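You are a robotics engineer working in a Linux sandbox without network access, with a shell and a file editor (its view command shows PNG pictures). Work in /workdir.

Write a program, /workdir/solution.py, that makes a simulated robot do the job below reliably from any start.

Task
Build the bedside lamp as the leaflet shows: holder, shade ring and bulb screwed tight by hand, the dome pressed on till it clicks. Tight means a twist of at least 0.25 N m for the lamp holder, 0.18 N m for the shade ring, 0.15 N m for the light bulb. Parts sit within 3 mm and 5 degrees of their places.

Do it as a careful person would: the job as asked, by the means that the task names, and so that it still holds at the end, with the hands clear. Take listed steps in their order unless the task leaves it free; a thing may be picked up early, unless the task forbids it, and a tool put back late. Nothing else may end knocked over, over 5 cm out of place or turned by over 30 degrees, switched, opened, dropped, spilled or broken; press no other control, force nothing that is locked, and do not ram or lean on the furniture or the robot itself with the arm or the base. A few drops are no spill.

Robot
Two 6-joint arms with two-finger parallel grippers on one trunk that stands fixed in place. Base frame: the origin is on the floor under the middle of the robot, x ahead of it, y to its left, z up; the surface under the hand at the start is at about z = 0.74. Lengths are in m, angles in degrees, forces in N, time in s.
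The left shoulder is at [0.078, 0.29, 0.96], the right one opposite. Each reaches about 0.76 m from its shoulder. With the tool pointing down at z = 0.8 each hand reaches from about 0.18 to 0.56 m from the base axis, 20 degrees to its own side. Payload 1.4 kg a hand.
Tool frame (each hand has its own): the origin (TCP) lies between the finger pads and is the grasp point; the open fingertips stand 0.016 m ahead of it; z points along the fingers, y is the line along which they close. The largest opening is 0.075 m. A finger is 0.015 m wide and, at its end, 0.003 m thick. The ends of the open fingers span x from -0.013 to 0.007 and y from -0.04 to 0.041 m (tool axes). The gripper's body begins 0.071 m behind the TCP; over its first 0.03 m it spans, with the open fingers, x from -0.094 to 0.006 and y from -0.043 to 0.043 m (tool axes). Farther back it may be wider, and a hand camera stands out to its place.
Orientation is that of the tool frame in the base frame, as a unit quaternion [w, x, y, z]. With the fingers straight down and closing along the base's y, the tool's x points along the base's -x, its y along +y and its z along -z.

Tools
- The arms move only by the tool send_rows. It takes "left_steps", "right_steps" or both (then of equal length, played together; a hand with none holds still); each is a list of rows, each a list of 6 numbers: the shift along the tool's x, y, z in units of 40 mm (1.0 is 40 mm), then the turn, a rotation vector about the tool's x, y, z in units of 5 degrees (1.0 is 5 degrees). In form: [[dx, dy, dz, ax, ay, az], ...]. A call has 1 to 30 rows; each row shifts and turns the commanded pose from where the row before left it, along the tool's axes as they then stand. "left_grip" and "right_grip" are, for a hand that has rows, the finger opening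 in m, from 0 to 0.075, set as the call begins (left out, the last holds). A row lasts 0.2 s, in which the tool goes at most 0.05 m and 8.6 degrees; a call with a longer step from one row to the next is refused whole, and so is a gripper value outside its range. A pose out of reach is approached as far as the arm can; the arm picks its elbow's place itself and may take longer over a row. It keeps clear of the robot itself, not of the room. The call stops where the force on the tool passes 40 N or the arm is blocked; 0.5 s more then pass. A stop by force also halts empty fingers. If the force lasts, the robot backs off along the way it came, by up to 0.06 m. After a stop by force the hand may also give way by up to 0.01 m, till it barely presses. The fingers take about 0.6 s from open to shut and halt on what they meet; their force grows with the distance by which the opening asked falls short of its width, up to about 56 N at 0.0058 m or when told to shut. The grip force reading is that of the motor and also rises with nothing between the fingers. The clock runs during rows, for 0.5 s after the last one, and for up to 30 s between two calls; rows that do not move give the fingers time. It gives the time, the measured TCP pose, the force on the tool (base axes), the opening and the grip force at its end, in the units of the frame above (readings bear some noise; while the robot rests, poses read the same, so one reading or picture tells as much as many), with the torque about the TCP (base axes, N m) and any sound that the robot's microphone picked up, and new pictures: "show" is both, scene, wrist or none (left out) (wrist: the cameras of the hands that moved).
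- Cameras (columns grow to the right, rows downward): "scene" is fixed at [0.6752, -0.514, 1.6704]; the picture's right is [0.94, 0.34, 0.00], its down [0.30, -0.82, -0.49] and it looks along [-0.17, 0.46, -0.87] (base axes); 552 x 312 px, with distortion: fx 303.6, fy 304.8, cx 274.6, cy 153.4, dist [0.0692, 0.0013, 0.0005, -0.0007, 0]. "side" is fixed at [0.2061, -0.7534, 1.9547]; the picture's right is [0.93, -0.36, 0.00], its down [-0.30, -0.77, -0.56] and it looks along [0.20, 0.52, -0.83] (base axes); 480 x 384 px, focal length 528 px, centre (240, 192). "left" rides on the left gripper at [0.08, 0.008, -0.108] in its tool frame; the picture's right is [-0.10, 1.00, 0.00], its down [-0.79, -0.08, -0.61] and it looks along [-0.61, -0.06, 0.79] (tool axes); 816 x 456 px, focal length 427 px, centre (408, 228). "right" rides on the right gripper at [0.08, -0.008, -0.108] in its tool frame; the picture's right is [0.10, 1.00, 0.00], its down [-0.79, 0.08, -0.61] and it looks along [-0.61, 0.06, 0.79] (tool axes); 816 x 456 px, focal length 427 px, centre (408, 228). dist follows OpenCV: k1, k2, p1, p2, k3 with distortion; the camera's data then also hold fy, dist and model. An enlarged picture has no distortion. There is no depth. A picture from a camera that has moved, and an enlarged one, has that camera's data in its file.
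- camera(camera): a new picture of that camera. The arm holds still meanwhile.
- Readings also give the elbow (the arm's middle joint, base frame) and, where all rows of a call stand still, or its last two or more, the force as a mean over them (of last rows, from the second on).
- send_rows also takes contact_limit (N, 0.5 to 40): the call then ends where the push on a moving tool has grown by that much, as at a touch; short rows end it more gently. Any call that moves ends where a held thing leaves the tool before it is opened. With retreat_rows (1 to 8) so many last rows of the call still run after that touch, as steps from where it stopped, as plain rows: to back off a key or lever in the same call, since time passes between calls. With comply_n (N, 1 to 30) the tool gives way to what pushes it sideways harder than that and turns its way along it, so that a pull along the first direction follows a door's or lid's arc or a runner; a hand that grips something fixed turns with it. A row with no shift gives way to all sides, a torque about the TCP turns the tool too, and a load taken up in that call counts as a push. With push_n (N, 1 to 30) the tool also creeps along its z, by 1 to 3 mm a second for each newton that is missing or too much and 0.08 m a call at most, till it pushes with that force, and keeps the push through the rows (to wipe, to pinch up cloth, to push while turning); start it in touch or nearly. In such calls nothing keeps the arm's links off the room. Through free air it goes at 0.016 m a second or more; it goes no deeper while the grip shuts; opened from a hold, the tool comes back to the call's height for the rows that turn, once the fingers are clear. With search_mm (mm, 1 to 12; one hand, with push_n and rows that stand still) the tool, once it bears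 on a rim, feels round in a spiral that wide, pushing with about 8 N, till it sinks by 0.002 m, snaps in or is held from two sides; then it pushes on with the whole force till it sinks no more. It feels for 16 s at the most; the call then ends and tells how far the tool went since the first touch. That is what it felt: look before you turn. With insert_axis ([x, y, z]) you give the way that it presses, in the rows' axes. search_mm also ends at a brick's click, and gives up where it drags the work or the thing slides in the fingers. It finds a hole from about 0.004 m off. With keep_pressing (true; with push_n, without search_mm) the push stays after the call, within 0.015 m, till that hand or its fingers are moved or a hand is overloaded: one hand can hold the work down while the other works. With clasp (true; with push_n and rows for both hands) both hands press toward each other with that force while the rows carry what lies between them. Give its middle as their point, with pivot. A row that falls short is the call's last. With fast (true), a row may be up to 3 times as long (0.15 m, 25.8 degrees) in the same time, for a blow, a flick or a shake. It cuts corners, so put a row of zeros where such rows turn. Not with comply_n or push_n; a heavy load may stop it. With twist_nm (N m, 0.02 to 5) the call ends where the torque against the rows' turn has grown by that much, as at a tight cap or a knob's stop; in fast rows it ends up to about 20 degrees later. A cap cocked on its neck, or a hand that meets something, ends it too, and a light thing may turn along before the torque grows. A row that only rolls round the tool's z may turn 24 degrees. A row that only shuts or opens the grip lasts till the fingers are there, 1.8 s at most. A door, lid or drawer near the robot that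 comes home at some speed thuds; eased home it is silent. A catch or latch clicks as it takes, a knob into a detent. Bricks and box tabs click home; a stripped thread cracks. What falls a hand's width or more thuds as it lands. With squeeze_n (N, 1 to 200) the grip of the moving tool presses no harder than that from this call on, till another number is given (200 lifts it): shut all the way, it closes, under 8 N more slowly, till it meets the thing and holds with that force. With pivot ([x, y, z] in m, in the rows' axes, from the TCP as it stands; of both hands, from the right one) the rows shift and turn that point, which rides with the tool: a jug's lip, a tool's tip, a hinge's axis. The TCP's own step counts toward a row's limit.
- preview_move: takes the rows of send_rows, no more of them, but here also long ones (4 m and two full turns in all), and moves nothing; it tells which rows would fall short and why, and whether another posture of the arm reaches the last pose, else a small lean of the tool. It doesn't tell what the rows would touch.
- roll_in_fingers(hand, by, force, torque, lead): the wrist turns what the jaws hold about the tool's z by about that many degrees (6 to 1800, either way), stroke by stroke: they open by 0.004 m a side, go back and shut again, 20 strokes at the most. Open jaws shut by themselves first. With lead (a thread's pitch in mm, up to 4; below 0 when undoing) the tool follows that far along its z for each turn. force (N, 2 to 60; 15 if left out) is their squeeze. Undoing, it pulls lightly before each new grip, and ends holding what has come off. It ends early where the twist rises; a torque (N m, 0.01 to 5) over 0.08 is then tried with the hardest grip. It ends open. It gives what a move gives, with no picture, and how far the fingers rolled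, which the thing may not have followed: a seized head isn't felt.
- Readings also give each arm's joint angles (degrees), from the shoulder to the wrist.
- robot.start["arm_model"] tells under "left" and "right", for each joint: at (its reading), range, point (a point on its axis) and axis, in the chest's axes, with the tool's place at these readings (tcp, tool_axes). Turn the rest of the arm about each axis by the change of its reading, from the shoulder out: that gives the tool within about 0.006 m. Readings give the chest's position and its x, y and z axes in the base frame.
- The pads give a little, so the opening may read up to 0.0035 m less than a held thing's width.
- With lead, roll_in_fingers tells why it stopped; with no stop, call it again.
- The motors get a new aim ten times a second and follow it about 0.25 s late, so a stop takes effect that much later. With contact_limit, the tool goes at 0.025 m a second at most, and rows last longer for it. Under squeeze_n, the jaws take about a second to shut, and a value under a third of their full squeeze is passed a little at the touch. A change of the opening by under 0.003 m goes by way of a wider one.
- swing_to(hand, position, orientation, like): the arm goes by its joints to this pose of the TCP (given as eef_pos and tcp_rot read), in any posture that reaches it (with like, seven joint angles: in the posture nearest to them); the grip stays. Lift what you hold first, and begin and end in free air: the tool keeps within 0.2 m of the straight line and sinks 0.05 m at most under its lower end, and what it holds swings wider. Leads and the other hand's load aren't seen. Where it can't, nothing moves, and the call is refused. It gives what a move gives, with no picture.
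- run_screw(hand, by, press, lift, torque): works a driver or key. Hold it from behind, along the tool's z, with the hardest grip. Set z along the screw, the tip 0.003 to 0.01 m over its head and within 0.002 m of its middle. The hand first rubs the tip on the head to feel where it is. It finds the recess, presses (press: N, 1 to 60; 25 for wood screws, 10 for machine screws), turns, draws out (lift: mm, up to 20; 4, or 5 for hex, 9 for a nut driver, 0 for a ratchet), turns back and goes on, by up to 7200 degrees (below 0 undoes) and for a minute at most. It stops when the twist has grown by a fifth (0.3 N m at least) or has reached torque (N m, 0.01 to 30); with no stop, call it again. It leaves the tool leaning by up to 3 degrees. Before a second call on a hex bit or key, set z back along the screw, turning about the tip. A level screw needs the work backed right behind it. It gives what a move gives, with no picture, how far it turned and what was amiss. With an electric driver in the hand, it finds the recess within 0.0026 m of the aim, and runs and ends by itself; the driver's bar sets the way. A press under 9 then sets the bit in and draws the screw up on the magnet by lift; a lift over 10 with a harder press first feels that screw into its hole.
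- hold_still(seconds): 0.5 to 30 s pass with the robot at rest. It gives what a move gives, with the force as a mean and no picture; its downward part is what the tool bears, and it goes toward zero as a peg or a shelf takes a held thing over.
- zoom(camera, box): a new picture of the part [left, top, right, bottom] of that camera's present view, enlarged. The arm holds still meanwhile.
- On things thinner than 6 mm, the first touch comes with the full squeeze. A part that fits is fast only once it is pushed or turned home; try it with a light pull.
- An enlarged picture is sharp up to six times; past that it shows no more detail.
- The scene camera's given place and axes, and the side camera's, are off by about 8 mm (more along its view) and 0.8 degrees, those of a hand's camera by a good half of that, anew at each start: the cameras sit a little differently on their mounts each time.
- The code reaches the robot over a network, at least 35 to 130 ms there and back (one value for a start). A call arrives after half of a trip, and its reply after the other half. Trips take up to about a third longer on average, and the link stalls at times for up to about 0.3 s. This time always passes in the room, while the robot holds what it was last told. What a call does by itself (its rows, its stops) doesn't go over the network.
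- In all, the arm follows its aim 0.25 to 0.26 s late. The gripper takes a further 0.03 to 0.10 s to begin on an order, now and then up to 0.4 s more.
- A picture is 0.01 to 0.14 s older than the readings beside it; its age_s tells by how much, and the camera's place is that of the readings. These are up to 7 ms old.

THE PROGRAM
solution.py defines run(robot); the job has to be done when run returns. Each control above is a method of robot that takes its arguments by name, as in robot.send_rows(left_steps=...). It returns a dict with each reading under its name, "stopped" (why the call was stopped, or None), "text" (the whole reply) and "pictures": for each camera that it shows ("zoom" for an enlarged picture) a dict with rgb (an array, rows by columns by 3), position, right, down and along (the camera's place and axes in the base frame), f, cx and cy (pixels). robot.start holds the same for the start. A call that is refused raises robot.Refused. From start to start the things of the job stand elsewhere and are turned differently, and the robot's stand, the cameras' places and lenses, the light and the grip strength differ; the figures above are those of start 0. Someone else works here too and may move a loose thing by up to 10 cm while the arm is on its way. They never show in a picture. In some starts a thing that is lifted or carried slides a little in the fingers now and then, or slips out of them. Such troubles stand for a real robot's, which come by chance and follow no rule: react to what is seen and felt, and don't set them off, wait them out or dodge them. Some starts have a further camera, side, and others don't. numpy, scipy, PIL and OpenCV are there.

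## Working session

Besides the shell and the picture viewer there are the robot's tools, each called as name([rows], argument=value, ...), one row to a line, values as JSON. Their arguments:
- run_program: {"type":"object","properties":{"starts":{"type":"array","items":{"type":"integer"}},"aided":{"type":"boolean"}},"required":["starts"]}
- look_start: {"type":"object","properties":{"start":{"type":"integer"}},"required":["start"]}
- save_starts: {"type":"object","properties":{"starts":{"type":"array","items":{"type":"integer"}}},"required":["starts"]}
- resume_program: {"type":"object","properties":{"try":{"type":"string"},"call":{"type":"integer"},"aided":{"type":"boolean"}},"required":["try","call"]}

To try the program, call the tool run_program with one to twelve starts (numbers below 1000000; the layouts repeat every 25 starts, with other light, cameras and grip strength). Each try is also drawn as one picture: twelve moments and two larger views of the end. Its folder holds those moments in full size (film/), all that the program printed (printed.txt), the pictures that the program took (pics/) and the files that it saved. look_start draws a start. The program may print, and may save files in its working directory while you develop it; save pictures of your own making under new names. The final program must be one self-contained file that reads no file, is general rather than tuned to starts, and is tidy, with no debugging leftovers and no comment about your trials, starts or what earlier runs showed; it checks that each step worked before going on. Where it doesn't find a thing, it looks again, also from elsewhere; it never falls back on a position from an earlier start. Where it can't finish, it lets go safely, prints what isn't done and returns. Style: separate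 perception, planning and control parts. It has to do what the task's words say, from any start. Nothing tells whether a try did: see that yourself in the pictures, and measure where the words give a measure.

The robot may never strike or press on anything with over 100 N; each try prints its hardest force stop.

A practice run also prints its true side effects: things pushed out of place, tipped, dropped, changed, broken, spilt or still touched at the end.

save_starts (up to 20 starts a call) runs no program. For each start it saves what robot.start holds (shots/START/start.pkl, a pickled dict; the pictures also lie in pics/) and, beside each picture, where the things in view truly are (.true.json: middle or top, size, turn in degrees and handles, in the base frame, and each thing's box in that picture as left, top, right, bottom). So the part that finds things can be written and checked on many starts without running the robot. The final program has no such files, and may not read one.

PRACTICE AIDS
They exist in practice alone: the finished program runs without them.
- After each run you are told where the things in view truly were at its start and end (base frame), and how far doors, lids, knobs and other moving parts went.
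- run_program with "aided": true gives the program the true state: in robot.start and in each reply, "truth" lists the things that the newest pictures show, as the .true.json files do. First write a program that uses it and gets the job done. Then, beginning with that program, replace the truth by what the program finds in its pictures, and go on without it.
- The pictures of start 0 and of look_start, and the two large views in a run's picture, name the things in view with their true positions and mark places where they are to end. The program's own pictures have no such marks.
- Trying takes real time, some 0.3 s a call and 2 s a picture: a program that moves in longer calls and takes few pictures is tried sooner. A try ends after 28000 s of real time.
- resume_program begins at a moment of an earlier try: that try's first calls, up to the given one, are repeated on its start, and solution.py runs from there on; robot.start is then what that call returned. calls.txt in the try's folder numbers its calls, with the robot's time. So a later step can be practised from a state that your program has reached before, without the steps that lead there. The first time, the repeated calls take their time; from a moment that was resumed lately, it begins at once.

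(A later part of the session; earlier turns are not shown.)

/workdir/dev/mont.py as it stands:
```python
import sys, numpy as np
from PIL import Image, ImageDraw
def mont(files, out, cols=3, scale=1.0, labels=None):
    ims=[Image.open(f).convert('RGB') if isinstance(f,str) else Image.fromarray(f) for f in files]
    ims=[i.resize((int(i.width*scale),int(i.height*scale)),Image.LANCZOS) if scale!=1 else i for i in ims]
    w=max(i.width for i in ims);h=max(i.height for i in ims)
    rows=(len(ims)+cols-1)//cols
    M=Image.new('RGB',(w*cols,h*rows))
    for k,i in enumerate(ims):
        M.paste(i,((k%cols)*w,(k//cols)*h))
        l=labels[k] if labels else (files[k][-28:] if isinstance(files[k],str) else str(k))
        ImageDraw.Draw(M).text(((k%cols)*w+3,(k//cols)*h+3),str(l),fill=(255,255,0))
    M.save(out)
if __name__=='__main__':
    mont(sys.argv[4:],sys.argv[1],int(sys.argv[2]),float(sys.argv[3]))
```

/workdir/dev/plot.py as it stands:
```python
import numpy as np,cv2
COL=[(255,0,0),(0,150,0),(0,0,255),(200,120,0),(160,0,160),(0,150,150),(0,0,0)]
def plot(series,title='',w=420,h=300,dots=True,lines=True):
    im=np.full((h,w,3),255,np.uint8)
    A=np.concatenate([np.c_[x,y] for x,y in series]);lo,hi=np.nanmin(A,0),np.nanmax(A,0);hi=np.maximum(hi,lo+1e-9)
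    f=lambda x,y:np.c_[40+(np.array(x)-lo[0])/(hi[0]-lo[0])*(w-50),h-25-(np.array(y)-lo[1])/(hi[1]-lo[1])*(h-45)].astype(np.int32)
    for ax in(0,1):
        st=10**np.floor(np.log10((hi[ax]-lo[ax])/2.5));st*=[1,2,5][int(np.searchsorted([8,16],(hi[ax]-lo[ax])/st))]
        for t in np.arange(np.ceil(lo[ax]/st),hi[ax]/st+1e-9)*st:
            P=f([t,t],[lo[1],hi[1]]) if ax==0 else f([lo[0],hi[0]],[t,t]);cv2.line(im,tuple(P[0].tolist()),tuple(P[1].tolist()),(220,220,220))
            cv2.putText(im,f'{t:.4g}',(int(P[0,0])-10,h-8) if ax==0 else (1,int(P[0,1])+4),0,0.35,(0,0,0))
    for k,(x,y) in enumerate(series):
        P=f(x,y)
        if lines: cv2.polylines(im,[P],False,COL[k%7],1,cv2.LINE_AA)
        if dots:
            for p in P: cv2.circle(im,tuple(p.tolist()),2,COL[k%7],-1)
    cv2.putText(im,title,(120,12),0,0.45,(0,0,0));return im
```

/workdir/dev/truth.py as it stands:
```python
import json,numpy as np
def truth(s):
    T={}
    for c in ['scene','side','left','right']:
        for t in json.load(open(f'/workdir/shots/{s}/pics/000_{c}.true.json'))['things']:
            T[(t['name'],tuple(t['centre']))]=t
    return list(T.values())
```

View /workdir/runs/040_start0/film.png

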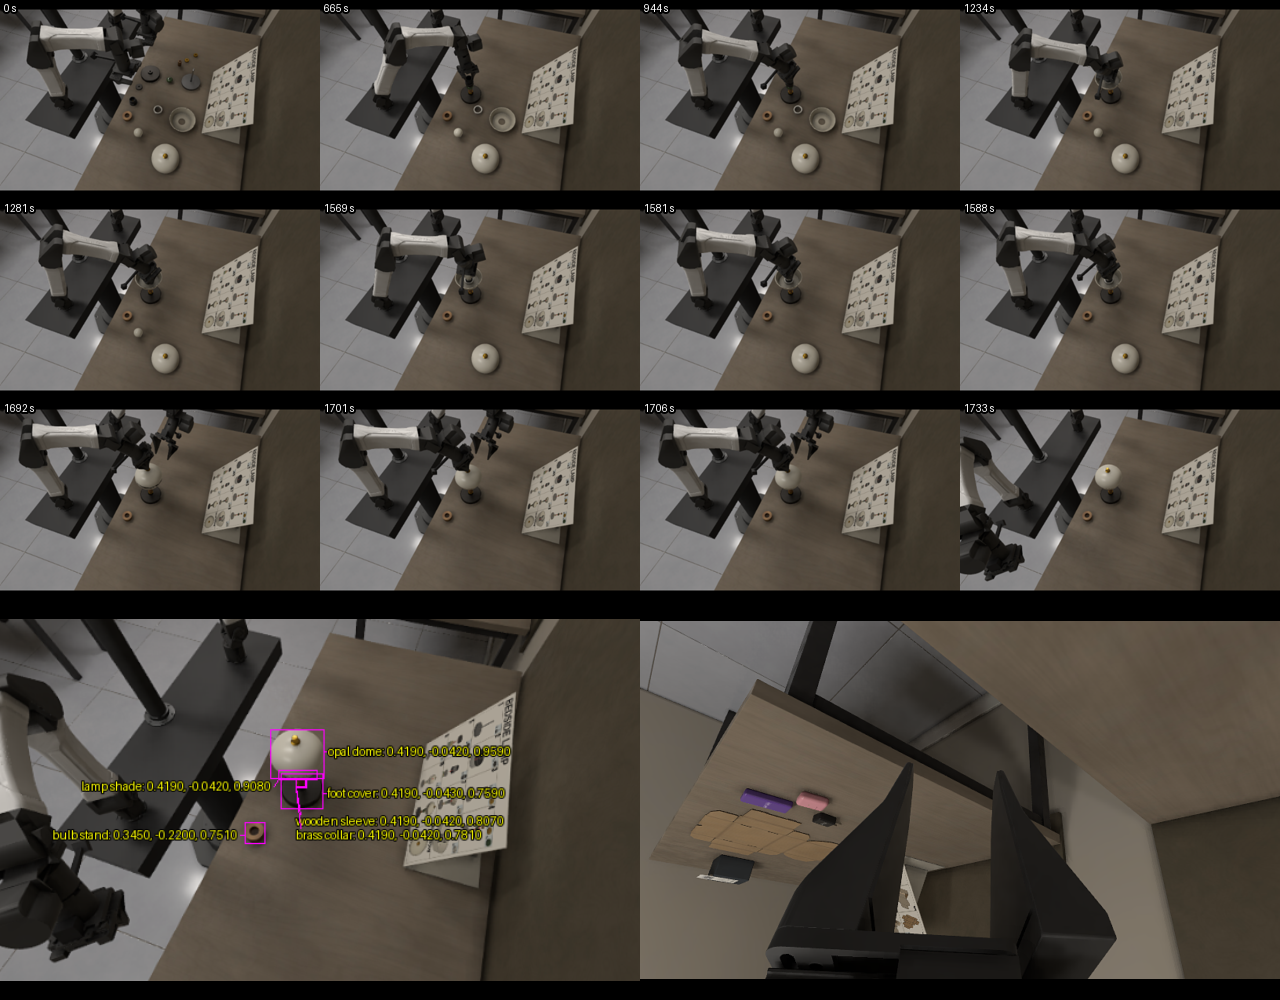

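```bash
cd /workdir; awk '/^REACH bulb/{p=1} p' runs/040_start0/log.txt | cut -c1-260
```

```text
REACH bulb right cost 0.0 q [  0.8  16.5 122.3  13.2  91.2   0.1] t 1296.3
  refit bulb [-0.1  2.8 -0.3] 0.87 143
  refit bulb [ 0.2  0.4 -0.2] 0.82 163
  at [-0.8  0.7  0.2] t 1302.8 F [0.4, 0.0, 1.5] M [-0.02, 0.05, 0.02] gap 0.0667 
  up [-1.3 -0.  39.1] strain [-0.1  0.1 -0.2 -0.3  0.4 -0.3] t 1308.9 F [-0.3, 0.0, -3.3] M [-0.03, -0.04, -0.04] gap 0.0434 
  inhand [-0.3 -0.7  0.1] [ 0.1  0.2 -0. ] sup 0.79 150 gap 43.4
MATE bulb [ 29.5  30.1  69.4  66.6  63.6 -56.4]
  inhand [ 0.5 -0.1 -0.5] [-0.2 -0.9  0.1] sup 0.86 146 gap 43.4
    view own [ 1.1 -1.3 22.3] sup 0.86 146 0.88 403 tilt [ 0.5 -0.2] => [ 1.1 -1.4 22.5] +- [0.2 1.3 1.1] true [ 1.  -1.  21.4]
    view obs [ 1.4 -0.5 22.7] sup 0.71 120 0.78 616 tilt [0.3 0.3] => [ 1.2 -0.8 22.4] +- [0.2 0.2 0.2] true [ 1.   0.  22.4]
  settled 1.2 t 1333.9 F [3.8, 0.8, 0.2] M [-0.07, -0.02, 0.08] gap 0.0434 
  inhand [ 0.  -0.  -0.1] [-0.   0.2  0. ] sup 0.83 144 gap 43.4
    view own [-0.6  0.1  5.7] sup 0.83 144 0.85 403 tilt [-0.4 -0.1] => [-0.6  0.4  5.5] +- [0.2 0.4 0.4] true [-1.   1.   5.4]
    view obs [-0.5 -0.1  5.6] sup 0.66 113 0.78 626 tilt [-0.7  0.1] => [-0.6  0.1  5.7] +- [0.2 0.2 0.2] true [-1.   1.   5.4]
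  sunk [ -0.9  -1.8 -12.2] t 1340.1 F [-3.4, -1.8, 0.9] M [0.06, -0.25, 0.01] gap 0.0436 
  inhand [-0.6 -0.2  0.6] [ 0.9  0.3 -0.5] sup 0.84 116 gap 43.6
    view own [ -0.1  -1.4 -12.5] sup 0.84 116 0.75 433 tilt [0.3 1.7] => [ -0.1  -1.2 -12.4] +- [0.2 0.3 0.3] true [  0.    0.  -12.6]
    view obs [  0.4  -0.8 -11.2] sup 0.63 70 0.81 694 tilt [0.2 0.9] => [  0.1  -1.2 -12.1] +- [0.2 0.2 0.2] true [  0.    0.  -12.6]
  down [-0.2  0.9  1.4] t 1342.7 F [5.4, 2.6, 1.3] M [-0.09, 0.31, -0.04] gap 0.0436  bulb [419. -43. 903.] tilt 0 yaw 122.0
  drop -1.0
  stroke 126 z 161.4 -3 -2 1 -1 -1 -2 -1 -1 [ 0.7 -0.1  0.7] t 1361.0 bulb [419. -43. 902.] tilt 0 yaw 1.0
REACH bulb right cost 0.0 q [ 27.2  33.5  55.7  82.2  59.6 -79.3] t 1376.4
  refit bulb [-0.1 -0.2  0.5] 0.85 124
  refit bulb [-0.3  0.6  0.3] 0.75 135
  at [-0.2 -0.4 -0.1] t 1385.3 F [4.6, 2.4, 0.9] M [0.03, 0.03, 0.04] gap 0.0665 
  stroke 156 z 160.8 -2 -3 0 1 2 5 1 2 2 0 [ 0.4 -2.4  0.3] t 1401.2 bulb [419. -43. 900.] tilt 0 yaw -147.0
  refit bulb [ 0.  -0.1 -0.4] 0.8 127
  at [ 0.6 -0.9  0.3] t 1411.2 F [-4.6, -1.6, -1.9] M [0.04, 0.01, -0.01] gap 0.0665 
  stroke 156 z 158.8 -3 0 0 -2 1 -2 -4 1 0 -1 [ 1.1 -0.5  0.1] t 1427.2 bulb [419. -43. 899.] tilt 0 yaw 58.0
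  refit bulb [ 0.  -0.4 -0.2] 0.78 125
  at [-0.  -0.3 -0.4] t 1438.8 F [6.5, 2.9, 1.8] M [-0.05, 0.04, 0.0] gap 0.0672 
  stroke 156 z 157.0 -2 -2 -1 -1 3 1 3 -3 -3 -2 [ 0.5 -1.4  0.4] t 1454.7 bulb [419. -43. 897.] tilt 0 yaw -96.0
  refit bulb [0.1 0.  0.2] 0.86 131
  at [-0.4  0.8 -0.5] t 1471.3 F [2.3, 1.5, 0.0] M [-0.02, 0.0, -0.06] gap 0.0673 
  stroke 156 z 155.7 0 1 -3 1 0 -2 -1 -2 0 -5 [ 0.  -0.8  1.2] t 1487.7 bulb [419. -43. 896.] tilt 0 yaw 109.0
  refit bulb [ 0.2  0.2 -0.2] 0.82 128
  at [-0.3  0.4 -0.4] t 1504.4 F [0.8, 0.7, -0.5] M [-0.05, -0.03, 0.03] gap 0.0664 
  stroke 156 z 153.9 0 0 -4 -1 1 2 -5 -1 -5 -4 [ 0.2 -0.7  0.6] t 1520.0 bulb [419. -43. 894.] tilt 0 yaw -46.0
  refit bulb [-0.6  0.   0.2] 0.85 126
  at [ 0.2 -0.8 -1. ] t 1533.8 F [2.7, 2.9, 0.0] M [-0.05, 0.01, -0.04] gap 0.0674 
  stroke 156 z 152.6 -4 -1 -2 0 2 1 -5 -1 -1 0 [ 0.8 -1.4  0.3] t 1550.2 bulb [419. -43. 893.] tilt 0 yaw 158.0
  refit bulb [ 0.4  0.  -0.1] 0.91 101
  at [ 0.  -0.3  1. ] t 1563.8 F [-2.8, -2.0, -0.8] M [-0.07, -0.08, 0.04] gap 0.0667 
    tw -262 0.08 [ 0.2  0.2 -0.4] [ 0.   0.1 -0.  -0.1  0.1  0.5] t 1569.2 F [4.6, 0.9, 3.0] M [0.08, 0.04, 0.16] gap 0.0427  foot [419. -43. 740.] tilt 0 yaw 13.0; bulb [419. -43. 892.] tilt 0 yaw 143.0
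    tw -265 0.11 [ 0.1 -0.1 -0.5] [ 0.  -0.2  0.5 -0.8  0.1  1.6] t 1570.1 F [4.5, 2.2, 1.6] M [0.0, 0.02, 0.19] gap 0.0427  foot [419. -43. 740.] tilt 0 yaw 13.0; bulb [419. -43. 892.] tilt 0 yaw 140.0
    tw -268 0.11 [ 0.3 -0.1 -0.5] [-0.  -0.3  0.9 -1.1  0.1  1.7] t 1571.0 F [3.4, 1.5, 1.4] M [0.09, -0.12, 0.19] gap 0.0427  foot [419. -43. 740.] tilt 0 yaw 13.0; bulb [419. -43. 892.] tilt 0 yaw 138.0
  stroke 22 z 152.2 8 11 11 [ 0.3 -0.1 -0.5] t 1571.0 bulb [419. -43. 892.] tilt 0 yaw 137.0
  refit bulb [ 0.2 -0.1  0.1] 0.89 101
  at [0.7 0.  0.6] t 1575.9 F [3.6, 1.4, 1.1] M [0.0, 0.05, 0.01] gap 0.0666 
    tw -302 0.19 [ 1.6 -0.1 -0.1] [0.1 2.4 1.8 1.6 1.2 2. ] t 1580.5 F [2.5, 0.3, 7.2] M [0.06, 0.02, 0.27] gap 0.0426  foot [419. -43. 740.] tilt 0 yaw 13.0; bulb [419. -43. 892.] tilt 0 yaw 132.0
    tw -305 0.21 [ 1.7 -0.3 -0.3] [0.1 2.5 1.8 1.8 0.9 2. ] t 1581.5 F [2.1, -0.4, 8.5] M [-0.01, -0.05, 0.29] gap 0.0426  foot [419. -43. 740.] tilt 0 yaw 13.0; bulb [419. -43. 892.] tilt 0 yaw 129.0
    tw -308 0.24 [ 1.9 -0.2 -0.1] [0.1 2.6 1.5 2.1 0.9 2.1] t 1582.4 F [2.4, 1.6, 8.5] M [-0.01, -0.04, 0.32] gap 0.0426  foot [419. -43. 740.] tilt 0 yaw 13.0; bulb [419. -43. 892.] tilt 0 yaw 126.0
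    tw -311 0.26 [ 1.8 -0.2 -0.1] [-0.   2.4  1.8  1.9  0.6  2.3] t 1583.5 F [-3.4, -3.9, 9.0] M [0.0, -0.14, 0.34] gap 0.0426  foot [419. -43. 740.] tilt 0 yaw 13.0; bulb [419. -43. 892.] tilt 0 yaw 124.0
    tw -314 0.24 [ 2.  -0.5 -0.2] [-0.   2.4  2.   1.7  0.5  2.6] t 1584.6 F [-2.0, -2.8, 13.3] M [-0.07, -0.16, 0.32] gap 0.0423  foot [419. -43. 740.] tilt 0 yaw 13.0; bulb [419. -43. 892.] tilt 0 yaw 121.0
    tw -317 0.45 [ 2.8 -0.4 -0.6] [-0.   2.4  1.7  2.2  0.5  3.6] t 1585.8 F [2.6, 0.6, 8.4] M [-0.11, -0.1, 0.53] gap 0.0428  foot [419. -43. 740.] tilt 0 yaw 13.0; bulb [419. -43. 892.] tilt 0 yaw 121.0
    tw -320 0.40 [ 3.1 -0.1 -0.9] [-0.1  2.3  1.9  2.1  0.   2.5] t 1587.4 F [-3.3, -4.5, 7.9] M [-0.01, -0.14, 0.48] gap 0.0426  foot [419. -43. 740.] tilt 0 yaw 13.0; bulb [419. -43. 892.] tilt 0 yaw 121.0
  stroke 26 z 152.1 19 21 24 26 24 45 40 [ 3.1 -0.1 -0.9] t 1587.4 bulb [419. -43. 892.] tilt 0 yaw 121.0
  lamp [-1.1 -1.2  0.4] 0.64 450
  height bulb (array([0.4, 0.2, 1.7]), np.float64(0.94), 103) 0.71 360
SEAT bulb 1.67 t 1593.1 foot [419. -43. 740.] tilt 0 yaw 13.0; bulb [419. -43. 892.] tilt 0 yaw 121.0
REACH dome right cost 0.0 q [-6.  40.7 82.8 17.8 91.3  0.2] t 1600.9
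  refit dome [-1.9 -0.2  0.7] 0.64 196
  refit dome [ 1.8  0.5 -0.7] 0.58 217
  at [-0.6  0.8  0.5] t 1607.6 F [-5.3, 1.6, 0.9] M [-0.01, -0.06, -0.01] gap 0.0365 
  up [ 0.2  0.3 34.8] strain [-0.1 -0.4 -0.5 -0.5  0.1 -0.2] t 1614.4 F [-0.3, -0.8, -2.6] M [-0.02, 0.08, -0.01] gap 0.0146 
  inhand [ 0.6 -0.1  0. ] [-0.1 -0.7  0.1] sup 0.67 204 gap 14.6
MATE dome [35.  11.5 91.8 39.2 89.5  0. ]
  inhand [-0.   0.   0.1] [-0.1  0.2  0.1] sup 0.6 210 gap 14.6
    view own [ 1.4  1.2 56.5] sup 0.6 210 0.0 0 tilt [ 0.3 -0.7] => [ 1.4  1.2 56.5] +- [3. 3. 3.] true [ 2.   2.  55.7]
    view obs [ 1.1  1.7 55.8] sup 0.68 130 0.67 362 tilt [1.2 0.1] => [ 1.3  1.6 55.8] +- [2.  0.7 0.3] true [ 2.   2.  53.7]
    view obs [ 1.7  1.  56.2] sup 0.42 45 0.67 415 tilt [0.3 0.3] => [ 1.3  1.6 55.8] +- [2.  0.7 0.3] true [ 1.   2.  52.7]
    view obs [ 1.1  1.5 54.2] sup 0.76 54 0.63 404 tilt [ 1.  -0.9] => [ 1.3  1.7 55.4] +- [0.6 0.4 0.2] true [ 1.   2.  51.7]
    view obs [ 1.4  2.1 54.1] sup 0.6 45 0.65 430 tilt [ 1.1 -0.6] => [ 1.4  1.7 55.3] +- [0.4 0.4 0.2] true [ 1.   3.  51.7]
  settled 1.75 t 1655.0 F [2.4, 0.9, 0.2] M [-0.01, 0.05, -0.01] gap 0.0146 
  inhand [ 0.1  0.  -0.1] [-0.  0.  0.] sup 0.63 206 gap 14.6
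    view own [-1.5  0.7  7.7] sup 0.63 206 0.0 0 tilt [-0.4 -0. ] => [-1.5  0.7  7.7] +- [1.2 1.2 1.1] true [-1.   1.   7.7]
    view obs [-1.3 -0.1  8.4] sup 0.7 151 0.67 420 tilt [ 0.1 -1.7] => [-1.2  0.3  8.4] +- [0.3 1.  0.3] true [-1.   1.   7.7]
    view obs [-1.4  0.1  8.8] sup 0.62 154 0.61 396 tilt [-0.1  0.2] => [-1.3  0.1  8.6] +- [0.2 0.2 0.2] true [-2.   2.   7.7]
  settled 2.99 t 1670.8 F [-1.0, -0.9, 0.0] M [-0.05, 0.03, 0.07] gap 0.0146 
  inhand [-0.1  0.1  0.2] [-0. -0.  0.] sup 0.61 202 gap 14.6
    view own [ 1.9 -0.5  1.9] sup 0.61 202 0.0 0 tilt [-0.7  0.6] => [ 1.9 -0.5  1.9] +- [0.4 0.4 0.3] true [ 2.   1.  -0.3]
    view obs [1.  0.3 0.9] sup 0.63 156 0.7 385 tilt [ 0.3 -0.1] => [ 1.9 -0.2  1.2] +- [0.3 0.2 0.2] true [ 2.   1.  -2.3]
  settled 1.72 t 1678.9 F [3.0, 1.2, -0.2] M [0.01, 0.02, -0.07] gap 0.0146 
  inhand [-0.1  0.   0.1] [ 0. -0. -0.] sup 0.6 200 gap 14.6
    view own [1.1 1.2 5.3] sup 0.6 200 0.0 0 tilt [-0.8 -0.3] => [1.1 1.2 5.3] +- [0.4 0.3 0.3] true [1.  2.  5.7]
    view obs [0.8 1.  6.5] sup 0.67 142 0.62 390 tilt [-0.2  0.2] => [1. 1. 6.] +- [0.4 0.2 0.2] true [1.  2.  5.7]
  sunk [-0.4 -0.1 -3.2] t 1682.2 F [-2.4, -1.8, 0.4] M [0.03, 0.0, 0.01] gap 0.0146 
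  inhand [ 0.1  0.  -0.1] [-0.   0.3  0. ] sup 0.61 207 gap 14.6
    view own [-0.7 -0.3 -3.2] sup 0.61 207 0.0 0 tilt [0.6 0.7] => [-0.7 -0.3 -3.2] +- [0.5 0.3 0.3] true [ 0.   1.  -4.3]
    view obs [-2.6  0.1 -2.6] sup 0.63 130 0.71 355 tilt [0.1 0.6] => [-0.8 -0.5 -2.9] +- [0.4 0.2 0.2] true [ 0.   1.  -4.3]
    view obs [ 0.  -0.5 -3.2] sup 0.63 158 0.59 336 tilt [0.6 0.3] => [-0.2 -0.7 -3.1] +- [0.2 0.2 0.2] true [ 0.   1.  -4.3]
  down [0.2 1.4 4.4] t 1691.8 F [2.7, 2.9, 0.6] M [-0.08, 0.02, 0.01] gap 0.0146  dome [419. -41. 931.] tilt 0 yaw 54.0
  drop 1.0
  press [427.5 -33.4 925.6] [0.4 0.1] [ 0.   1.   0.1  0.9 -0.1 -0.2] t 1693.4 F [0.7, 1.2, 1.3] M [-0.07, -0.06, -0.02] gap 0.0146  foot [419. -43. 740.] tilt 0 yaw 13.0; shade [419. -42. 888.] tilt 0 yaw -129.0; dome [416. -43. 925.] tilt 1 yaw 54.0
  press [428.6 -33.4 922.2] [ 0.3 -0.1] [ 0.2  2.2  0.2  3.2  0.  -0.2] t 1694.9 F [1.8, 0.6, 4.2] M [-0.08, 0.08, -0.01] gap 0.0146  foot [419. -43. 740.] tilt 0 yaw 13.0; shade [419. -42. 888.] tilt 0 yaw -129.0; dome [418. -43. 922.] tilt 0 yaw 54.0
  press [429.  -33.2 922.2] [ 0.2 -0.1] [ 0.2  3.3  1.1  4.7  0.  -0.2] t 1696.4 F [1.6, 1.0, 9.2] M [-0.17, 0.13, 0.0] gap 0.0146  foot [419. -43. 740.] tilt 0 yaw 13.0; shade [419. -42. 888.] tilt 0 yaw -129.0; dome [418. -43. 922.] tilt 0 yaw 54.0
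  press [429.  -33.3 922. ] [ 0.2 -0.2] [ 0.2  4.4  2.1  6.1  0.  -0.2] t 1697.9 F [-0.5, 0.4, 11.4] M [-0.09, 0.02, -0.03] gap 0.0146  foot [419. -43. 740.] tilt 0 yaw 13.0; shade [419. -42. 888.] tilt 0 yaw -129.0; dome [418. -42. 922.] tilt 0 yaw 54.0
  press [429.6 -33.5 921.2] [ 0.2 -0.1] [ 0.1  5.5  3.1  7.5 -0.1 -0.2] t 1699.5 F [-1.6, 0.2, 16.8] M [-0.08, 0.03, 0.0] gap 0.0146  foot [419. -43. 740.] tilt 0 yaw 13.0; shade [419. -42. 888.] tilt 0 yaw -129.0; dome [419. -42. 922.] tilt 0 yaw 54.0
  TEXT 1701.0 heard: snap
  press [428.6 -34.5 919.3] [0.3 0.1] [ 0.1  6.7  3.8  8.9 -0.1 -0.1] t 1701.0 F [-2.4, -1.2, 19.4] M [-0.04, -0.09, 0.02] gap 0.0146 heard: snap foot [419. -43. 740.] tilt 0 yaw 13.0; shade [419. -42. 888.] tilt 0 yaw -129.0; dome [419. -42. 921.] tilt 0 yaw 
  press [426.1 -36.3 912.3] [1.1 0.7] [ 0.2  7.4  4.4 10.2 -0.1 -0.1] t 1702.5 F [-2.7, -0.3, 21.8] M [-0.08, -0.03, 0.02] gap 0.0146  foot [419. -43. 740.] tilt 0 yaw 13.0; shade [419. -42. 888.] tilt 0 yaw -129.0; dome [419. -42. 921.] tilt 0 yaw 54.0
  press [425.8 -36.8 911.4] [1.2 0.8] [ 0.1  8.6  5.3 11.5 -0.1 -0.1] t 1704.1 F [-3.3, -1.6, 23.9] M [0.01, -0.15, 0.0] gap 0.0146  foot [419. -43. 740.] tilt 0 yaw 13.0; shade [419. -42. 888.] tilt 0 yaw -129.0; dome [419. -42. 921.] tilt 0 yaw 54.0
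  press [426.  -37.1 910.6] [1.3 0.9] [ 0.1  9.7  6.3 12.8 -0.2 -0.1] t 1705.6 F [-3.5, -2.5, 30.3] M [0.07, -0.2, 0.05] gap 0.0146  foot [419. -43. 740.] tilt 0 yaw 13.0; shade [419. -42. 888.] tilt 0 yaw -129.0; dome [419. -42. 921.] tilt 0 yaw 54.0
  pressed False [426.  -37.1 910.6] t 1705.6 F [-3.5, -2.5, 30.3] M [0.07, -0.2, 0.05] gap 0.0146  foot [419. -43. 740.] tilt 0 yaw 13.0; shade [419. -42. 888.] tilt 0 yaw -129.0; dome [419. -42. 921.] tilt 0 yaw 54.0
  lamp [-1.6  0.6 -0.1] 0.61 193
  height dome None 0.0 0
  height dome (array([-0.4,  0.4, -2.1]), np.float64(0.69), 232) 0.91 79
SEAT dome -2.07 t 1712.0 foot [419. -43. 740.] tilt 0 yaw 13.0; dome [419. -42. 921.] tilt 0 yaw 54.0
real 2008.16 cpu 139.16 {'send_rows': array([ 830. , 1634.1]), 'zoom': array([57. , 46.1]), 'camera': array([243., 161.])}
```

```bash
cd /workdir; for s in 1 2 3; do echo == $s; awk '/^REACH dome/{p=1} p' runs/040_start$s/log.txt | awk '/^TROUBLE/{exit} {print}' | grep -vE "inhand|view own" | sed -e 's/foot \[.*dome/dome/' | cut -c1-200; done; ls runs/040_start2/*dome*jpg | head -30
```

```text
== 1
REACH dome right cost 0.0 q [-21.8  10.6 128.2   0.9  91.6  -2. ] t 1764.3
  refit dome [-1.5  0.1  0. ] 0.63 207
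  refit dome [ 0.6  0.2 -0.5] 0.65 231
  at [ 1.  -0.3  0.8] t 1770.8 F [-3.3, 0.3, 0.4] M [-0.01, 0.05, -0.02] gap 0.0371 
  up [-6.2  2.5 32.3] strain [ 0.  -0.1 -0.5 -0.4  0.  -0.1] t 1776.0 F [-0.4, -1.4, -2.7] M [-0.02, -0.04, 0.04] gap 0.0146 
MATE dome [53.  27.3 70.6 40.3 89.8 -1.6]
    view obs [-2.1  4.  54.5] sup 0.58 123 0.7 352 tilt [2.  0.3] => [-2.1  3.9 54.5] +- [2.  0.6 0.2] true [-1.   3.  52.7]
    view obs [ 1.3  2.8 54. ] sup 0.56 39 0.54 469 tilt [0.9 0.1] => [ 1.1  3.2 54.6] +- [0.6 0.4 0.2] true [-1.   4.  52.7]
    view obs [-2.   4.2 54.2] sup 0.42 121 0.53 380 tilt [1.5 0.2] => [ 1.1  3.2 54.6] +- [0.6 0.4 0.2] true [-1.   5.  52.7]
    view obs [-1.5  3.2 53.9] sup 0.52 126 0.46 346 tilt [1.4 0.3] => [-0.4  3.3 54.2] +- [0.4 0.4 0.2] true [-1.   5.  52.7]
  settled 1.15 t 1829.8 F [1.8, 2.4, -0.2] M [-0.03, 0.01, 0.05] gap 0.0145 
    view obs [-1.   2.3  4.4] sup 0.63 139 0.59 375 tilt [ 0.4 -0.4] => [-1.   1.2  4.3] +- [0.2 1.1 0.3] true [-1.   0.   2.7]
    view obs [-2.6 -0.   3.4] sup 0.53 149 0.55 363 tilt [-0.2 -0.3] => [-1.   0.1  3.7] +- [0.2 0.2 0.2] true [-2.   0.   4.7]
  settled 0.74 t 1851.5 F [0.3, -0.9, 0.8] M [-0.01, 0.03, 0.0] gap 0.0145 
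    view obs [-1.3 -0.3  2. ] sup 0.62 157 0.5 362 tilt [-0.5 -0.2] => [ 0.  -0.   3.3] +- [0.3 0.2 0.2] true [-1.   0.   1.7]
  sunk [-0.1 -0.6 -3.1] t 1854.7 F [-1.5, -2.3, -0.8] M [-0.02, -0.01, 0.0] gap 0.0145 
    view obs [-4.3 -0.5 -3.2] sup 0.58 146 0.6 318 tilt [1.1 0.4] => [-0.3 -0.4 -3.5] +- [0.4 0.2 0.2] true [ 0.   0.  -4.3]
  down [-1.2 -1.7 -2.6] t 1857.8 F [-0.9, 0.1, -3.3] M [0.02, -0.08, 0.02] gap 0.0145  dome [373. 112. 923.] tilt 1 yaw -69.0
  drop 1.0
  press [367.7 106.7 924.5] [0.5 0.5] [ 0.1  1.   0.7  0.4  0.1 -0.2] t 1859.3 F [1.0, 1.2, -1.1] M [0.01, -0.08, 0.03] gap 0.0142  dome [372. 111. 922.] tilt 1 yaw -69.0
  press [367.7 106.5 924.2] [0.6 0.5] [ 0.1  2.3  1.8  1.7  0.1 -0.2] t 1860.8 F [-1.2, -1.1, -0.2] M [0.04, -0.06, -0.01] gap 0.0142  dome [372. 111. 922.] tilt 1 yaw -69.0
  press [367.5 107.1 923.5] [0.7 0.5] [ 0.1  3.5  2.9  3.1  0.2 -0.2] t 1862.3 F [-0.5, 0.8, 3.7] M [0.0, -0.11, -0.01] gap 0.0142  dome [373. 111. 921.] tilt 1 yaw -69.0
  press [367.7 107.4 922.4] [0.7 0.5] [ 0.1  4.7  3.9  4.6  0.2 -0.2] t 1863.8 F [-0.3, -0.4, 9.9] M [-0.02, -0.07, 0.0] gap 0.0143  dome [374. 112. 922.] tilt 0 yaw -69.0
  press [367.  107.  921.8] [0.8 0.5] [ 0.2  6.1  4.7  5.9  0.3 -0.2] t 1865.4 F [0.0, -0.2, 12.9] M [-0.07, 0.03, -0.03] gap 0.0143  dome [374. 112. 922.] tilt 0 yaw -69.0
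  TEXT 1866.9 heard: snap
  press [366.4 106.1 919.3] [1.  0.8] [ 0.1  7.5  5.4  7.4  0.4 -0.2] t 1866.9 F [-1.8, -0.8, 16.8] M [-0.08, -0.07, -0.02] gap 0.0143 heard: snap dome [374. 112. 921.] tilt 0 yaw -69.0
  press [365.6 104.7 916.8] [1.2 1.1] [ 0.1  8.8  6.2  8.7  0.4 -0.2] t 1868.4 F [-2.8, -2.3, 21.1] M [-0.03, -0.05, -0.04] gap 0.0143  dome [374. 112. 921.] tilt 0 yaw -69.0
  press [364.8 103.8 910.5] [1.7 1.7] [ 0.1  9.6  7.  10.   0.4 -0.3] t 1869.9 F [-1.7, -1.5, 23.6] M [-0.03, -0.09, -0.01] gap 0.0143  dome [374. 112. 921.] tilt 0 yaw -69.0
  press [364.4 103.4 909.6] [1.8 1.7] [ 0.1 11.   7.9 11.4  0.5 -0.2] t 1871.4 F [-1.9, -1.9, 26.1] M [-0.05, -0.1, -0.02] gap 0.0143  dome [374. 112. 921.] tilt 0 yaw -69.0
  pressed False [364.4 103.4 909.6] t 1871.4 F [-1.9, -1.9, 26.1] M [-0.05, -0.1, -0.02] gap 0.0143  dome [374. 112. 921.] tilt 0 yaw -69.0
  lamp [-2.  -3.   0.6] 0.62 188
  height dome None 0.0 0
  height dome None 0.88 50
SEAT dome None t 1877.7 dome [374. 112. 921.] tilt 0 yaw -69.0
== 2
REACH dome right cost 0.0 q [-15.9  20.9 113.4   6.4  91.7  -0.2] t 1802.8
  refit dome [-1.2 -0.   0.5] 0.64 182
  refit dome [ 0.3 -0.  -0.6] 0.62 226
  at [-0.4  0.2  0.2] t 1812.0 F [-2.0, 1.7, 1.1] M [-0.03, -0.03, -0.03] gap 0.0363 
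  up [-6.1  1.4 30.2] strain [-0.1 -0.2 -0.6 -0.2 -0.1 -0.2] t 1817.0 F [-0.7, -0.4, -2.7] M [0.01, -0.07, 0.04] gap 0.0147 
MATE dome [39.6 10.7 93.6 36.9 90.7  0.3]
    view obs [ 5.2  4.3 54.3] sup 0.64 123 0.64 343 tilt [ 0.1 -0. ] => [ 5.1  4.3 54.2] +- [2.  0.6 0.3] true [ 5.   2.  51.7]
    view obs [ 6.   3.4 55.4] sup 0.7 71 0.61 439 tilt [-0.9 -1.7] => [ 6.3  3.9 54.7] +- [0.5 0.4 0.2] true [ 5.   3.  51.7]
    view obs [ 6.2  2.3 56. ] sup 0.71 119 0.67 365 tilt [-1.1 -2.3] => [ 6.5  4.  55.2] +- [0.3 0.4 0.1] true [ 5.   3.  51.7]
  settled 1.47 t 1866.6 F [-0.1, -1.1, 0.5] M [-0.03, 0.02, 0.01] gap 0.0147 
    view obs [-1.2 -0.6  0.6] sup 0.68 149 0.73 370 tilt [ 0.6 -0.7] => [-1.2  0.   0.7] +- [0.2 1.1 0.3] true [-1.  -2.  -1.3]
    view obs [-2.2 -1.2  1.9] sup 0.51 137 0.68 427 tilt [0.3 0.5] => [-1.2 -1.1  1. ] +- [0.2 0.3 0.2] true [-2.  -2.  -2.3]
  settled 1.0 t 1879.7 F [0.6, -0.6, 0.1] M [0.0, 0.03, 0.05] gap 0.0147 
    view obs [-0.3  0.4  3. ] sup 0.62 139 0.7 420 tilt [-0.6  1. ] => [1.  0.6 2.5] +- [0.3 0.2 0.2] true [0.  0.  0.7]
  sunk [ 0.5  1.2 -2.4] t 1888.2 F [-3.7, -3.6, 1.3] M [0.08, 0.05, -0.02] gap 0.0147 
    view obs [-0.8  0.1 -2.2] sup 0.52 114 0.7 423 tilt [0.  0.8] => [ 0.3  0.4 -2.4] +- [0.4 0.2 0.2] true [ 0.   0.  -4.3]
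  down [-0.1  0.3 -3.3] t 1890.6 F [2.6, 2.3, 0.7] M [-0.09, 0.01, -0.01] gap 0.0147  dome [403. -11. 922.] tilt 0 yaw 93.0
  drop 1.0
  press [404.   -2.7 921.8] [ 0.2 -0.1] [ 0.2  1.6  0.1  1.4 -0.   0. ] t 1892.1 F [1.4, 1.6, 4.1] M [-0.12, 0.15, -0.01] gap 0.0147  dome [403. -11. 922.] tilt 0 yaw 93.0
  press [404.3  -2.9 921.8] [ 0.1 -0.1] [ 0.2  2.7  1.2  2.7 -0.   0.1] t 1893.6 F [0.7, 1.2, 6.0] M [-0.11, 0.09, 0.0] gap 0.0147  dome [403. -11. 922.] tilt 0 yaw 93.0
  press [404.6  -2.6 921.7] [-0.  -0.2] [ 0.2  3.9  2.   4.3 -0.   0.1] t 1895.2 F [0.5, 0.4, 12.1] M [-0.08, 0.07, 0.04] gap 0.0147  dome [403. -11. 922.] tilt 0 yaw 93.0
  press [405.   -3.  921.6] [-0.2 -0.2] [ 0.2  5.2  2.8  5.9 -0.1  0.1] t 1896.7 F [-1.2, -1.2, 15.5] M [-0.11, 0.01, 0.02] gap 0.0147  dome [403. -11. 922.] tilt 0 yaw 93.0
  TEXT 1898.3 heard: snap
  press [404.1  -3.  920.1] [-0.2 -0.3] [ 0.2  6.6  3.2  7.8 -0.   0.1] t 1898.3 F [-2.6, -2.5, 18.3] M [-0.08, -0.11, 0.02] gap 0.0147 heard: snap dome [403. -12. 921.] tilt 0 yaw 92.0
  press [402.8  -4.8 915. ] [0.3 0.2] [ 0.2  7.5  3.8  9.2 -0.1  0.2] t 1899.9 F [-3.2, -2.8, 21.1] M [0.0, -0.08, 0.02] gap 0.0147  dome [403. -12. 921.] tilt 0 yaw 92.0
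  press [401.6  -6.2 911.6] [0.6 0.6] [ 0.1  8.5  4.7 10.4 -0.1  0.2] t 1901.4 F [-5.0, -4.7, 24.3] M [0.1, -0.28, 0.01] gap 0.0147  dome [403. -11. 921.] tilt 0 yaw 92.0
  press [401.3  -6.5 911. ] [0.7 0.7] [ 0.2  9.6  5.6 11.7 -0.2  0.2] t 1902.9 F [-4.2, -4.0, 28.1] M [0.06, -0.19, 0.05] gap 0.0147  dome [403. -11. 921.] tilt 0 yaw 92.0
  press [401.   -6.8 910.4] [0.8 0.7] [ 0.2 10.9  6.6 13.  -0.2  0.2] t 1904.5 F [-5.3, -3.5, 33.4] M [0.15, -0.19, -0.01] gap 0.0147  dome [403. -11. 921.] tilt 0 yaw 92.0
  pressed False [401.   -6.8 910.4] t 1904.5 F [-5.3, -3.5, 33.4] M [0.15, -0.19, -0.01] gap 0.0147  dome [403. -11. 921.] tilt 0 yaw 92.0
  lamp [-2.5 -1.1  0.8] 0.7 193
  height dome None 0.0 0
  height dome None 0.85 55
SEAT dome None t 1910.8 dome [403. -11. 921.] tilt 0 yaw 93.0
== 3
REACH dome right cost 0.0 q [-21.5  -7.9 144.6   8.8 109.6  28.2] t 1653.3
  refit dome [ 0.1  0.  -0. ] 0.66 195
  refit dome [-0.7  1.2  0. ] 0.63 233
  at [-1.1 -0.4  0.1] t 1659.5 F [-0.5, -0.3, 2.0] M [0.01, 0.06, 0.07] gap 0.0366 
  up [-1.9  0.2 39.2] strain [-0.   0.5 -0.5 -0.  -0.5 -0.1] t 1664.7 F [-0.4, 0.1, -3.8] M [0.01, -0.04, 0.02] gap 0.0146 
MATE dome [30.6 11.9 91.4 39.8 87.3  1.3]
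    view obs [ 0.8  0.3 46.1] sup 0.64 136 0.62 378 tilt [3.7 1.9] => [-0.4  0.5 46. ] +- [1.7 0.4 0.2] true [ 0.   2.  40.7]
    view obs [-2.6 -1.1 47.2] sup 0.49 140 0.56 359 tilt [4.  1.3] => [-2.3  0.9 46.4] +- [0.2 0.2 0.2] true [ 0.   3.  41.7]
  settled 3.56 t 1697.7 F [2.1, 1.4, 0.2] M [-0.04, 0.03, 0.03] gap 0.0146 
    view obs [ 1.3  2.9 10.3] sup 0.53 160 0.54 369 tilt [4.2 2.6] => [ 1.1  1.4 10.6] +- [0.3 0.8 0.3] true [-1.  -1.   7.7]
    view obs [-0.6  0.4  8.9] sup 0.53 148 0.62 397 tilt [4.4 1.2] => [ 0.9 -0.6  9.8] +- [0.2 0.3 0.2] true [-2.  -1.   7.7]
  settled 0.95 t 1712.0 F [2.7, 1.5, 1.1] M [-0.02, 0.09, 0.06] gap 0.0146 
    view obs [-0.   0.2  5.7] sup 0.49 140 0.64 352 tilt [-0.9 -0.7] => [0.7 0.  5.9] +- [0.4 0.3 0.3] true [-5.  -3.  -2.3]
  sunk [ 5.7  2.6 -2.8] t 1719.5 F [-3.8, -2.2, 3.4] M [-0.15, 0.26, 0.02] gap 0.0146 
    view obs [ 0.8  1.3 -3.2] sup 0.7 126 0.63 334 tilt [-1.1 -0.2] => [ 1.4  0.6 -3.4] +- [0.4 0.3 0.2] true [-2.   0.  -6.3]
    view obs [ 1.4  0.6 -3. ] sup 0.63 130 0.47 326 tilt [-2.6 -0.5] => [ 1.4  0.6 -3.2] +- [0.2 0.2 0.2] true [ 0.   1.  -6.3]
  down [ 1.5  2.  -4.5] t 1730.0 F [-2.8, -1.2, -1.5] M [0.0, -0.03, -0.02] gap 0.0146  dome [434. -63. 921.] tilt 2 yaw 22.0
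  drop 1.0
  press [446.1 -57.8 922.6] [0.7 0.1] [-0.   0.5  1.3  2.   0.   0.1] t 1731.5 F [-2.8, -0.8, 2.7] M [-0.06, 0.09, 0.0] gap 0.0146  dome [434. -63. 920.] tilt 2 yaw 22.0
  press [446.2 -59.  921.5] [0.9 0.3] [ 0.1  1.5  2.4  3.5 -0.1  0.1] t 1732.9 F [-1.7, -0.3, 7.7] M [-0.25, 0.09, -0.04] gap 0.0146  dome [433. -64. 922.] tilt 0 yaw 22.0
  press [446.3 -58.9 921.5] [0.9 0.3] [ 0.1  2.6  3.6  5.1 -0.1  0.1] t 1734.3 F [-2.5, -0.8, 11.4] M [-0.24, 0.08, -0.02] gap 0.0146  dome [433. -64. 922.] tilt 0 yaw 22.0
  TEXT 1735.8 heard: snap
  press [446.1 -59.7 919.9] [1.  0.5] [ 0.   3.6  4.6  6.7 -0.2  0.2] t 1735.8 F [-2.9, -1.2, 16.3] M [-0.23, 0.0, -0.07] gap 0.0146 heard: snap dome [434. -64. 921.] tilt 0 yaw 22.0
  press [445.  -60.5 915.2] [1.4 0.8] [ 0.1  4.4  5.4  8.5 -0.2  0.2] t 1737.2 F [-3.5, -1.7, 20.3] M [-0.24, 0.03, -0.08] gap 0.0146  dome [434. -64. 921.] tilt 0 yaw 22.0
  press [443.2 -62.3 911.4] [2.  1.2] [ 0.   5.4  6.2  9.9 -0.4  0.2] t 1738.6 F [-5.0, -3.3, 22.3] M [-0.15, -0.07, -0.03] gap 0.0146  dome [434. -64. 921.] tilt 0 yaw 22.0
  press [442.9 -62.8 910.3] [2.  1.4] [ 0.   6.5  7.2 11.5 -0.4  0.3] t 1740.1 F [-5.9, -3.0, 25.2] M [-0.17, -0.15, 0.03] gap 0.0146  dome [434. -64. 921.] tilt 0 yaw 22.0
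  press [442.9 -63.3 909.7] [2.1 1.5] [ 0.   7.7  8.2 13.1 -0.6  0.3] t 1741.5 F [-7.4, -3.9, 29.3] M [-0.14, -0.21, -0.01] gap 0.0146  dome [434. -64. 921.] tilt 0 yaw 22.0
  press [442.5 -63.8 908.7] [2.2 1.7] [ 0.   8.8  9.3 14.5 -0.6  0.4] t 1742.9 F [-6.7, -3.5, 32.2] M [-0.18, -0.16, -0.07] gap 0.0146  dome [434. -64. 921.] tilt 0 yaw 22.0
  pressed False [442.5 -63.8 908.7] t 1742.9 F [-6.7, -3.5, 32.2] M [-0.18, -0.16, -0.07] gap 0.0146  dome [434. -64. 921.] tilt 0 yaw 22.0
  TEXT 1743.8 stops so far: 1 | stopped in row 1 (right hand): the arm was blocked; the commanded pose is now the measured one
  TEXT 1744.7 stops so far: 1
  TEXT 1747.9 stops so far: 1
  lamp [-3.1 -0.9 -0.5] 0.61 204
  height dome None 0.0 0
  TEXT 1752.9 stops so far: 1
  height dome (array([-0.1,  0.1, -2.1]), np.float64(0.63), 235) 0.64 85
SEAT dome -2.07 t 1747.9 dome [434. -64. 921.] tilt 0 yaw 22.0
  TEXT 1754.0 stops so far: 1
  TEXT 1754.8 stops so far: 1
  TEXT 1761.5 stops so far: 1
  TEXT 1767.8 stops so far: 1
RECOUNT right [ 0.5 -1.3 -1.2  0.2  2.8 -0.4]
  TEXT 1769.7 stops so far: 1
real 2024.72 cpu 160.11 {'send_rows': array([ 840. , 1645.6]), 'zoom': array([59. , 42.2]), 'camera': array([232. , 146.2])}
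runs/040_start2/v180_dome_near.jpg
runs/040_start2/v181_dome_near.jpg
runs/040_start2/v182_dome_own.jpg
runs/040_start2/v183_dome_obs.jpg
runs/040_start2/v184_dome_obs.jpg
runs/040_start2/v185_dome_obs.jpg
runs/040_start2/v186_dome_own.jpg
runs/040_start2/v187_dome_obs.jpg
runs/040_start2/v188_dome_obs.jpg
runs/040_start2/v189_dome_own.jpg
runs/040_start2/v190_dome_obs.jpg
runs/040_start2/v191_dome_own.jpg
runs/040_start2/v192_dome_obs.jpg
runs/040_start2/v193_dome_seat.jpg
runs/040_start2/v194_dome_seat.jpg
runs/040_start2/v195_dome_seat.jpg
runs/040_start2/v196_dome_seat.jpg
runs/040_start2/v197_dome_seat.jpg
runs/040_start2/v198_dome_seat.jpg
runs/040_start2/v199_dome_seat.jpg
runs/040_start2/v200_dome_seat.jpg
runs/040_start2/v201_dome_seat.jpg
runs/040_start2/v202_dome_seat.jpg
runs/040_start2/v203_dome_seat.jpg
runs/040_start2/v204_dome_seat.jpg
runs/040_start2/v215_dome_near.jpg
runs/040_start2/v216_dome_near.jpg
runs/040_start2/v217_dome_seat.jpg
runs/040_start2/v218_dome_seat.jpg
runs/040_start2/v219_dome_seat.jpg
```

```bash
cd /workdir; rm -f view/a.png; python dev/mont.py view/a.png 2 0.85 runs/040_start2/v181_dome_near.jpg runs/040_start2/v186_dome_own.jpg runs/040_start2/v184_dome_obs.jpg runs/040_start2/v187_dome_obs.jpg runs/040_start2/v193_dome_seat.jpg runs/040_start2/v194_dome_seat.jpg; cat dev/fitprof.py dev/load.py
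```

```text
import sys; sys.path.insert(0,'/workdir/dev')
import vis
from vis import *
from truth import truth
import pickle
from mont import mont
np.set_printoptions(linewidth=200,suppress=True,precision=1)
def sup(r0,a,b,e,n=16):
    t=np.linspace(-np.pi/2,np.pi/2,n); return list(zip(r0+a*np.abs(np.cos(t))**e,b+b*np.sign(np.sin(t))*np.abs(np.sin(t))**e))
F={
 'brass collar':(lambda h,c,d,H:[(h,0),(15-c,0),(15,d),(15,H-d),(15-c,H),(h,H)],[5.5,1.5,1.5,11]),
 'wooden sleeve':(lambda h,H:[(h,0),(12,0),(12,H),(h,H)],[5.5,40]),
 'green bead':(lambda h,r0,b:[(h,0)]+arc(r0,b,20-r0,b,-90,90)+[(h,2*b)],[5.5,8,12]),
 'dark spacer':(lambda h,c,H:[(h,0),(22,0),(22,H-c),(22-c,H),(h,H)],[5.5,1,10]),
 'foot cover':(lambda R,z1,r2,z2,r3,z3,r4,z4,H,h:[(60,0),(R,0),(R,z1),(r2,z2),(r3,z3),(r4,z4),(r4,H),(h,H),(h,18),(60,18)],[62.5,17,59.5,20,17,20,14,23,34,5.5]),
 'lamp foot':(lambda R,z1,r2,z2,rs,H:[(0,0),(R,0),(R,z1),(r2,z2),(rs,z2),(rs,H-2),(3,H),(0,H)],[58,15,56,17,5,142]),
 'lamp holder':(lambda R,z1,r2,z3,r4,H,r5,r6,z6,z7:[(0,0),(R,0),(R,z1),(r2,z1),(r2,z3),(r4,H),(r5,H),(r6,z6),(r6,z7),(0,z7)],[23,12,18,42,16.5,44,14.5,13.5,43,18]),
 'shade ring':(lambda h,R,H:[(h,0),(R,0),(R,H),(h,H)],[19,24.5,16]),
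 'lamp shade':(lambda h,r1,R,H,w,z,r2:[(h,0),(r1,0),(R,H),(R-w,H),(r2,z),(h,z)],[20.5,55,70,40,2,2,53]),
 'light bulb':(lambda r0,r1,z1,z2,r3,r4,z4,zc,R,b:[(0,0),(r0,0),(r1,z1),(r1,z2),(r3,z2+1),(r4,z4)]+arc(0,zc,R,b,-27,90),[5,13,6,20,14.5,16,32,53.5,22.5,22.5]),
 'opal dome':(lambda r0,z0,R,b,rb,zb,rk,H:[(0,0),(r0,0),(r0,z0)]+arc(0,z0,R,b,0,81)+[(rb,zb),(rk,zb),(rk,H),(0,H)],[66,5,70,55,11,62,7,76]),
 'bulb stand':(lambda R,H,h,z:[(0,0),(R,0),(R,H),(h,H),(h,z),(0,z)],[27,23,14,5]),
}
L=pickle.load(open('/workdir/runs/008_start0/log.pkl','rb'));th=things_of(truth(0))
views=[]
for t,r in L:
    if t=='cam':
        v=View(list(r['pictures'].values())[0]);coarse_camera(v,th);fit_camera(v,th);base=v
    elif ':' in t:
        v=View(r['pictures']['zoom']);v.R,v.t=base.R.copy(),base.t.copy();views.append((t,v))
ims=[];lab=[]
for name,(fn,p) in F.items():
    p=np.array(p,float);p0=p.copy()
    obs=[]
    for t,v in views:
        for n,pos in th:
            if n==name and (t.endswith(name)):
                X,u,N,k=v.outline(SH[n],pos)
                if len(u)>60: obs.append([v,pos.copy(),pos.copy(),t])
    for reach in(12,9,7,5,4,3,3,2,2):
        S=Shape(fn(*p));dP=[(np.array(fn(*(p+0.01*e)))/1000-S.P)/0.01 for e in np.eye(len(p))]
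        n=len(p)+3*len(obs);Js=[];offs=[];ws=[]
        for i,(v,pos,pos0,t) in enumerate(obs):
            X,u,N,k=v.outline(S,pos);off,g=v.seek(u,N,reach)
            Y=(X-v.t)@v.R;a=np.c_[N,-(N*Y[:,:2]).sum(1)/Y[:,2]]*v.f/Y[:,2:]@v.R.T
            l=X-pos;rz=np.c_[np.hypot(l[:,0],l[:,1]),l[:,2]];er=l[:,:2]/np.maximum(rz[:,:1],1e-9)
            A=S.P;B=np.roll(A,-1,0);tt=np.clip(((rz[:,None]-A)*(B-A)).sum(2)/np.maximum(((B-A)**2).sum(1),1e-12),0,1)
            kk=np.linalg.norm(A+tt[...,None]*(B-A)-rz[:,None],axis=2).argmin(1);tk=tt[np.arange(len(X)),kk][:,None]
            J=np.zeros((len(X),n))
            for j,d in enumerate(dP):
                e=d[kk]*(1-tk)+d[(kk+1)%len(A)]*tk
                J[:,j]=(a*np.c_[er*e[:,:1],e[:,1]]).sum(1)
            J[:,len(p)+3*i:len(p)+3*i+3]=a/1000
            Js.append(J);offs.append(off);ws.append(np.clip(g/0.03,0,1)**2)
        J=np.concatenate(Js);off=np.concatenate(offs);w0=np.concatenate(ws)
        Pm=np.diag([1/1.0]*len(p)+[4.0]*3*len(obs))*3;e0=np.r_[p0-p,np.concatenate([(o[2]-o[1])*1000 for o in obs])]
        x=np.zeros(n)
        for it in range(6):
            w=w0/(1+((off-J@x)/(0.3*reach))**2)**2
            x=np.linalg.solve(J.T@(J*w[:,None])+Pm,J.T@(w*off)+Pm@e0)
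        p+=x[:len(p)]
        for i,o in enumerate(obs): o[1]+=x[len(p)+3*i:len(p)+3*i+3]/1000
    print(name,p,[((o[1]-o[2])*1000) for o in obs])
    SH[name]=Shape(fn(*p))
    for v,pos,_,t in obs:
        im=overlay(v,[(name,pos)],spacing=5);c=v.project(pos+[0,0,SH[name].height/2]).astype(int)
        x0=np.clip(c[0]-205,0,816-410);y0=np.clip(c[1]-170,0,456-340)
        ims.append(im[y0:y0+340,x0:x0+410][::-1,::-1].copy());lab.append(t)
mont(ims,'/workdir/view/a.png',5,1,lab)
import glob
for f in sorted(glob.glob('/workdir/src/*.py'))+['/workdir/dev/harness.py']: exec(compile(open(f).read(),f,'exec'))
from mont import mont
from plot import plot
from truth import truth
```

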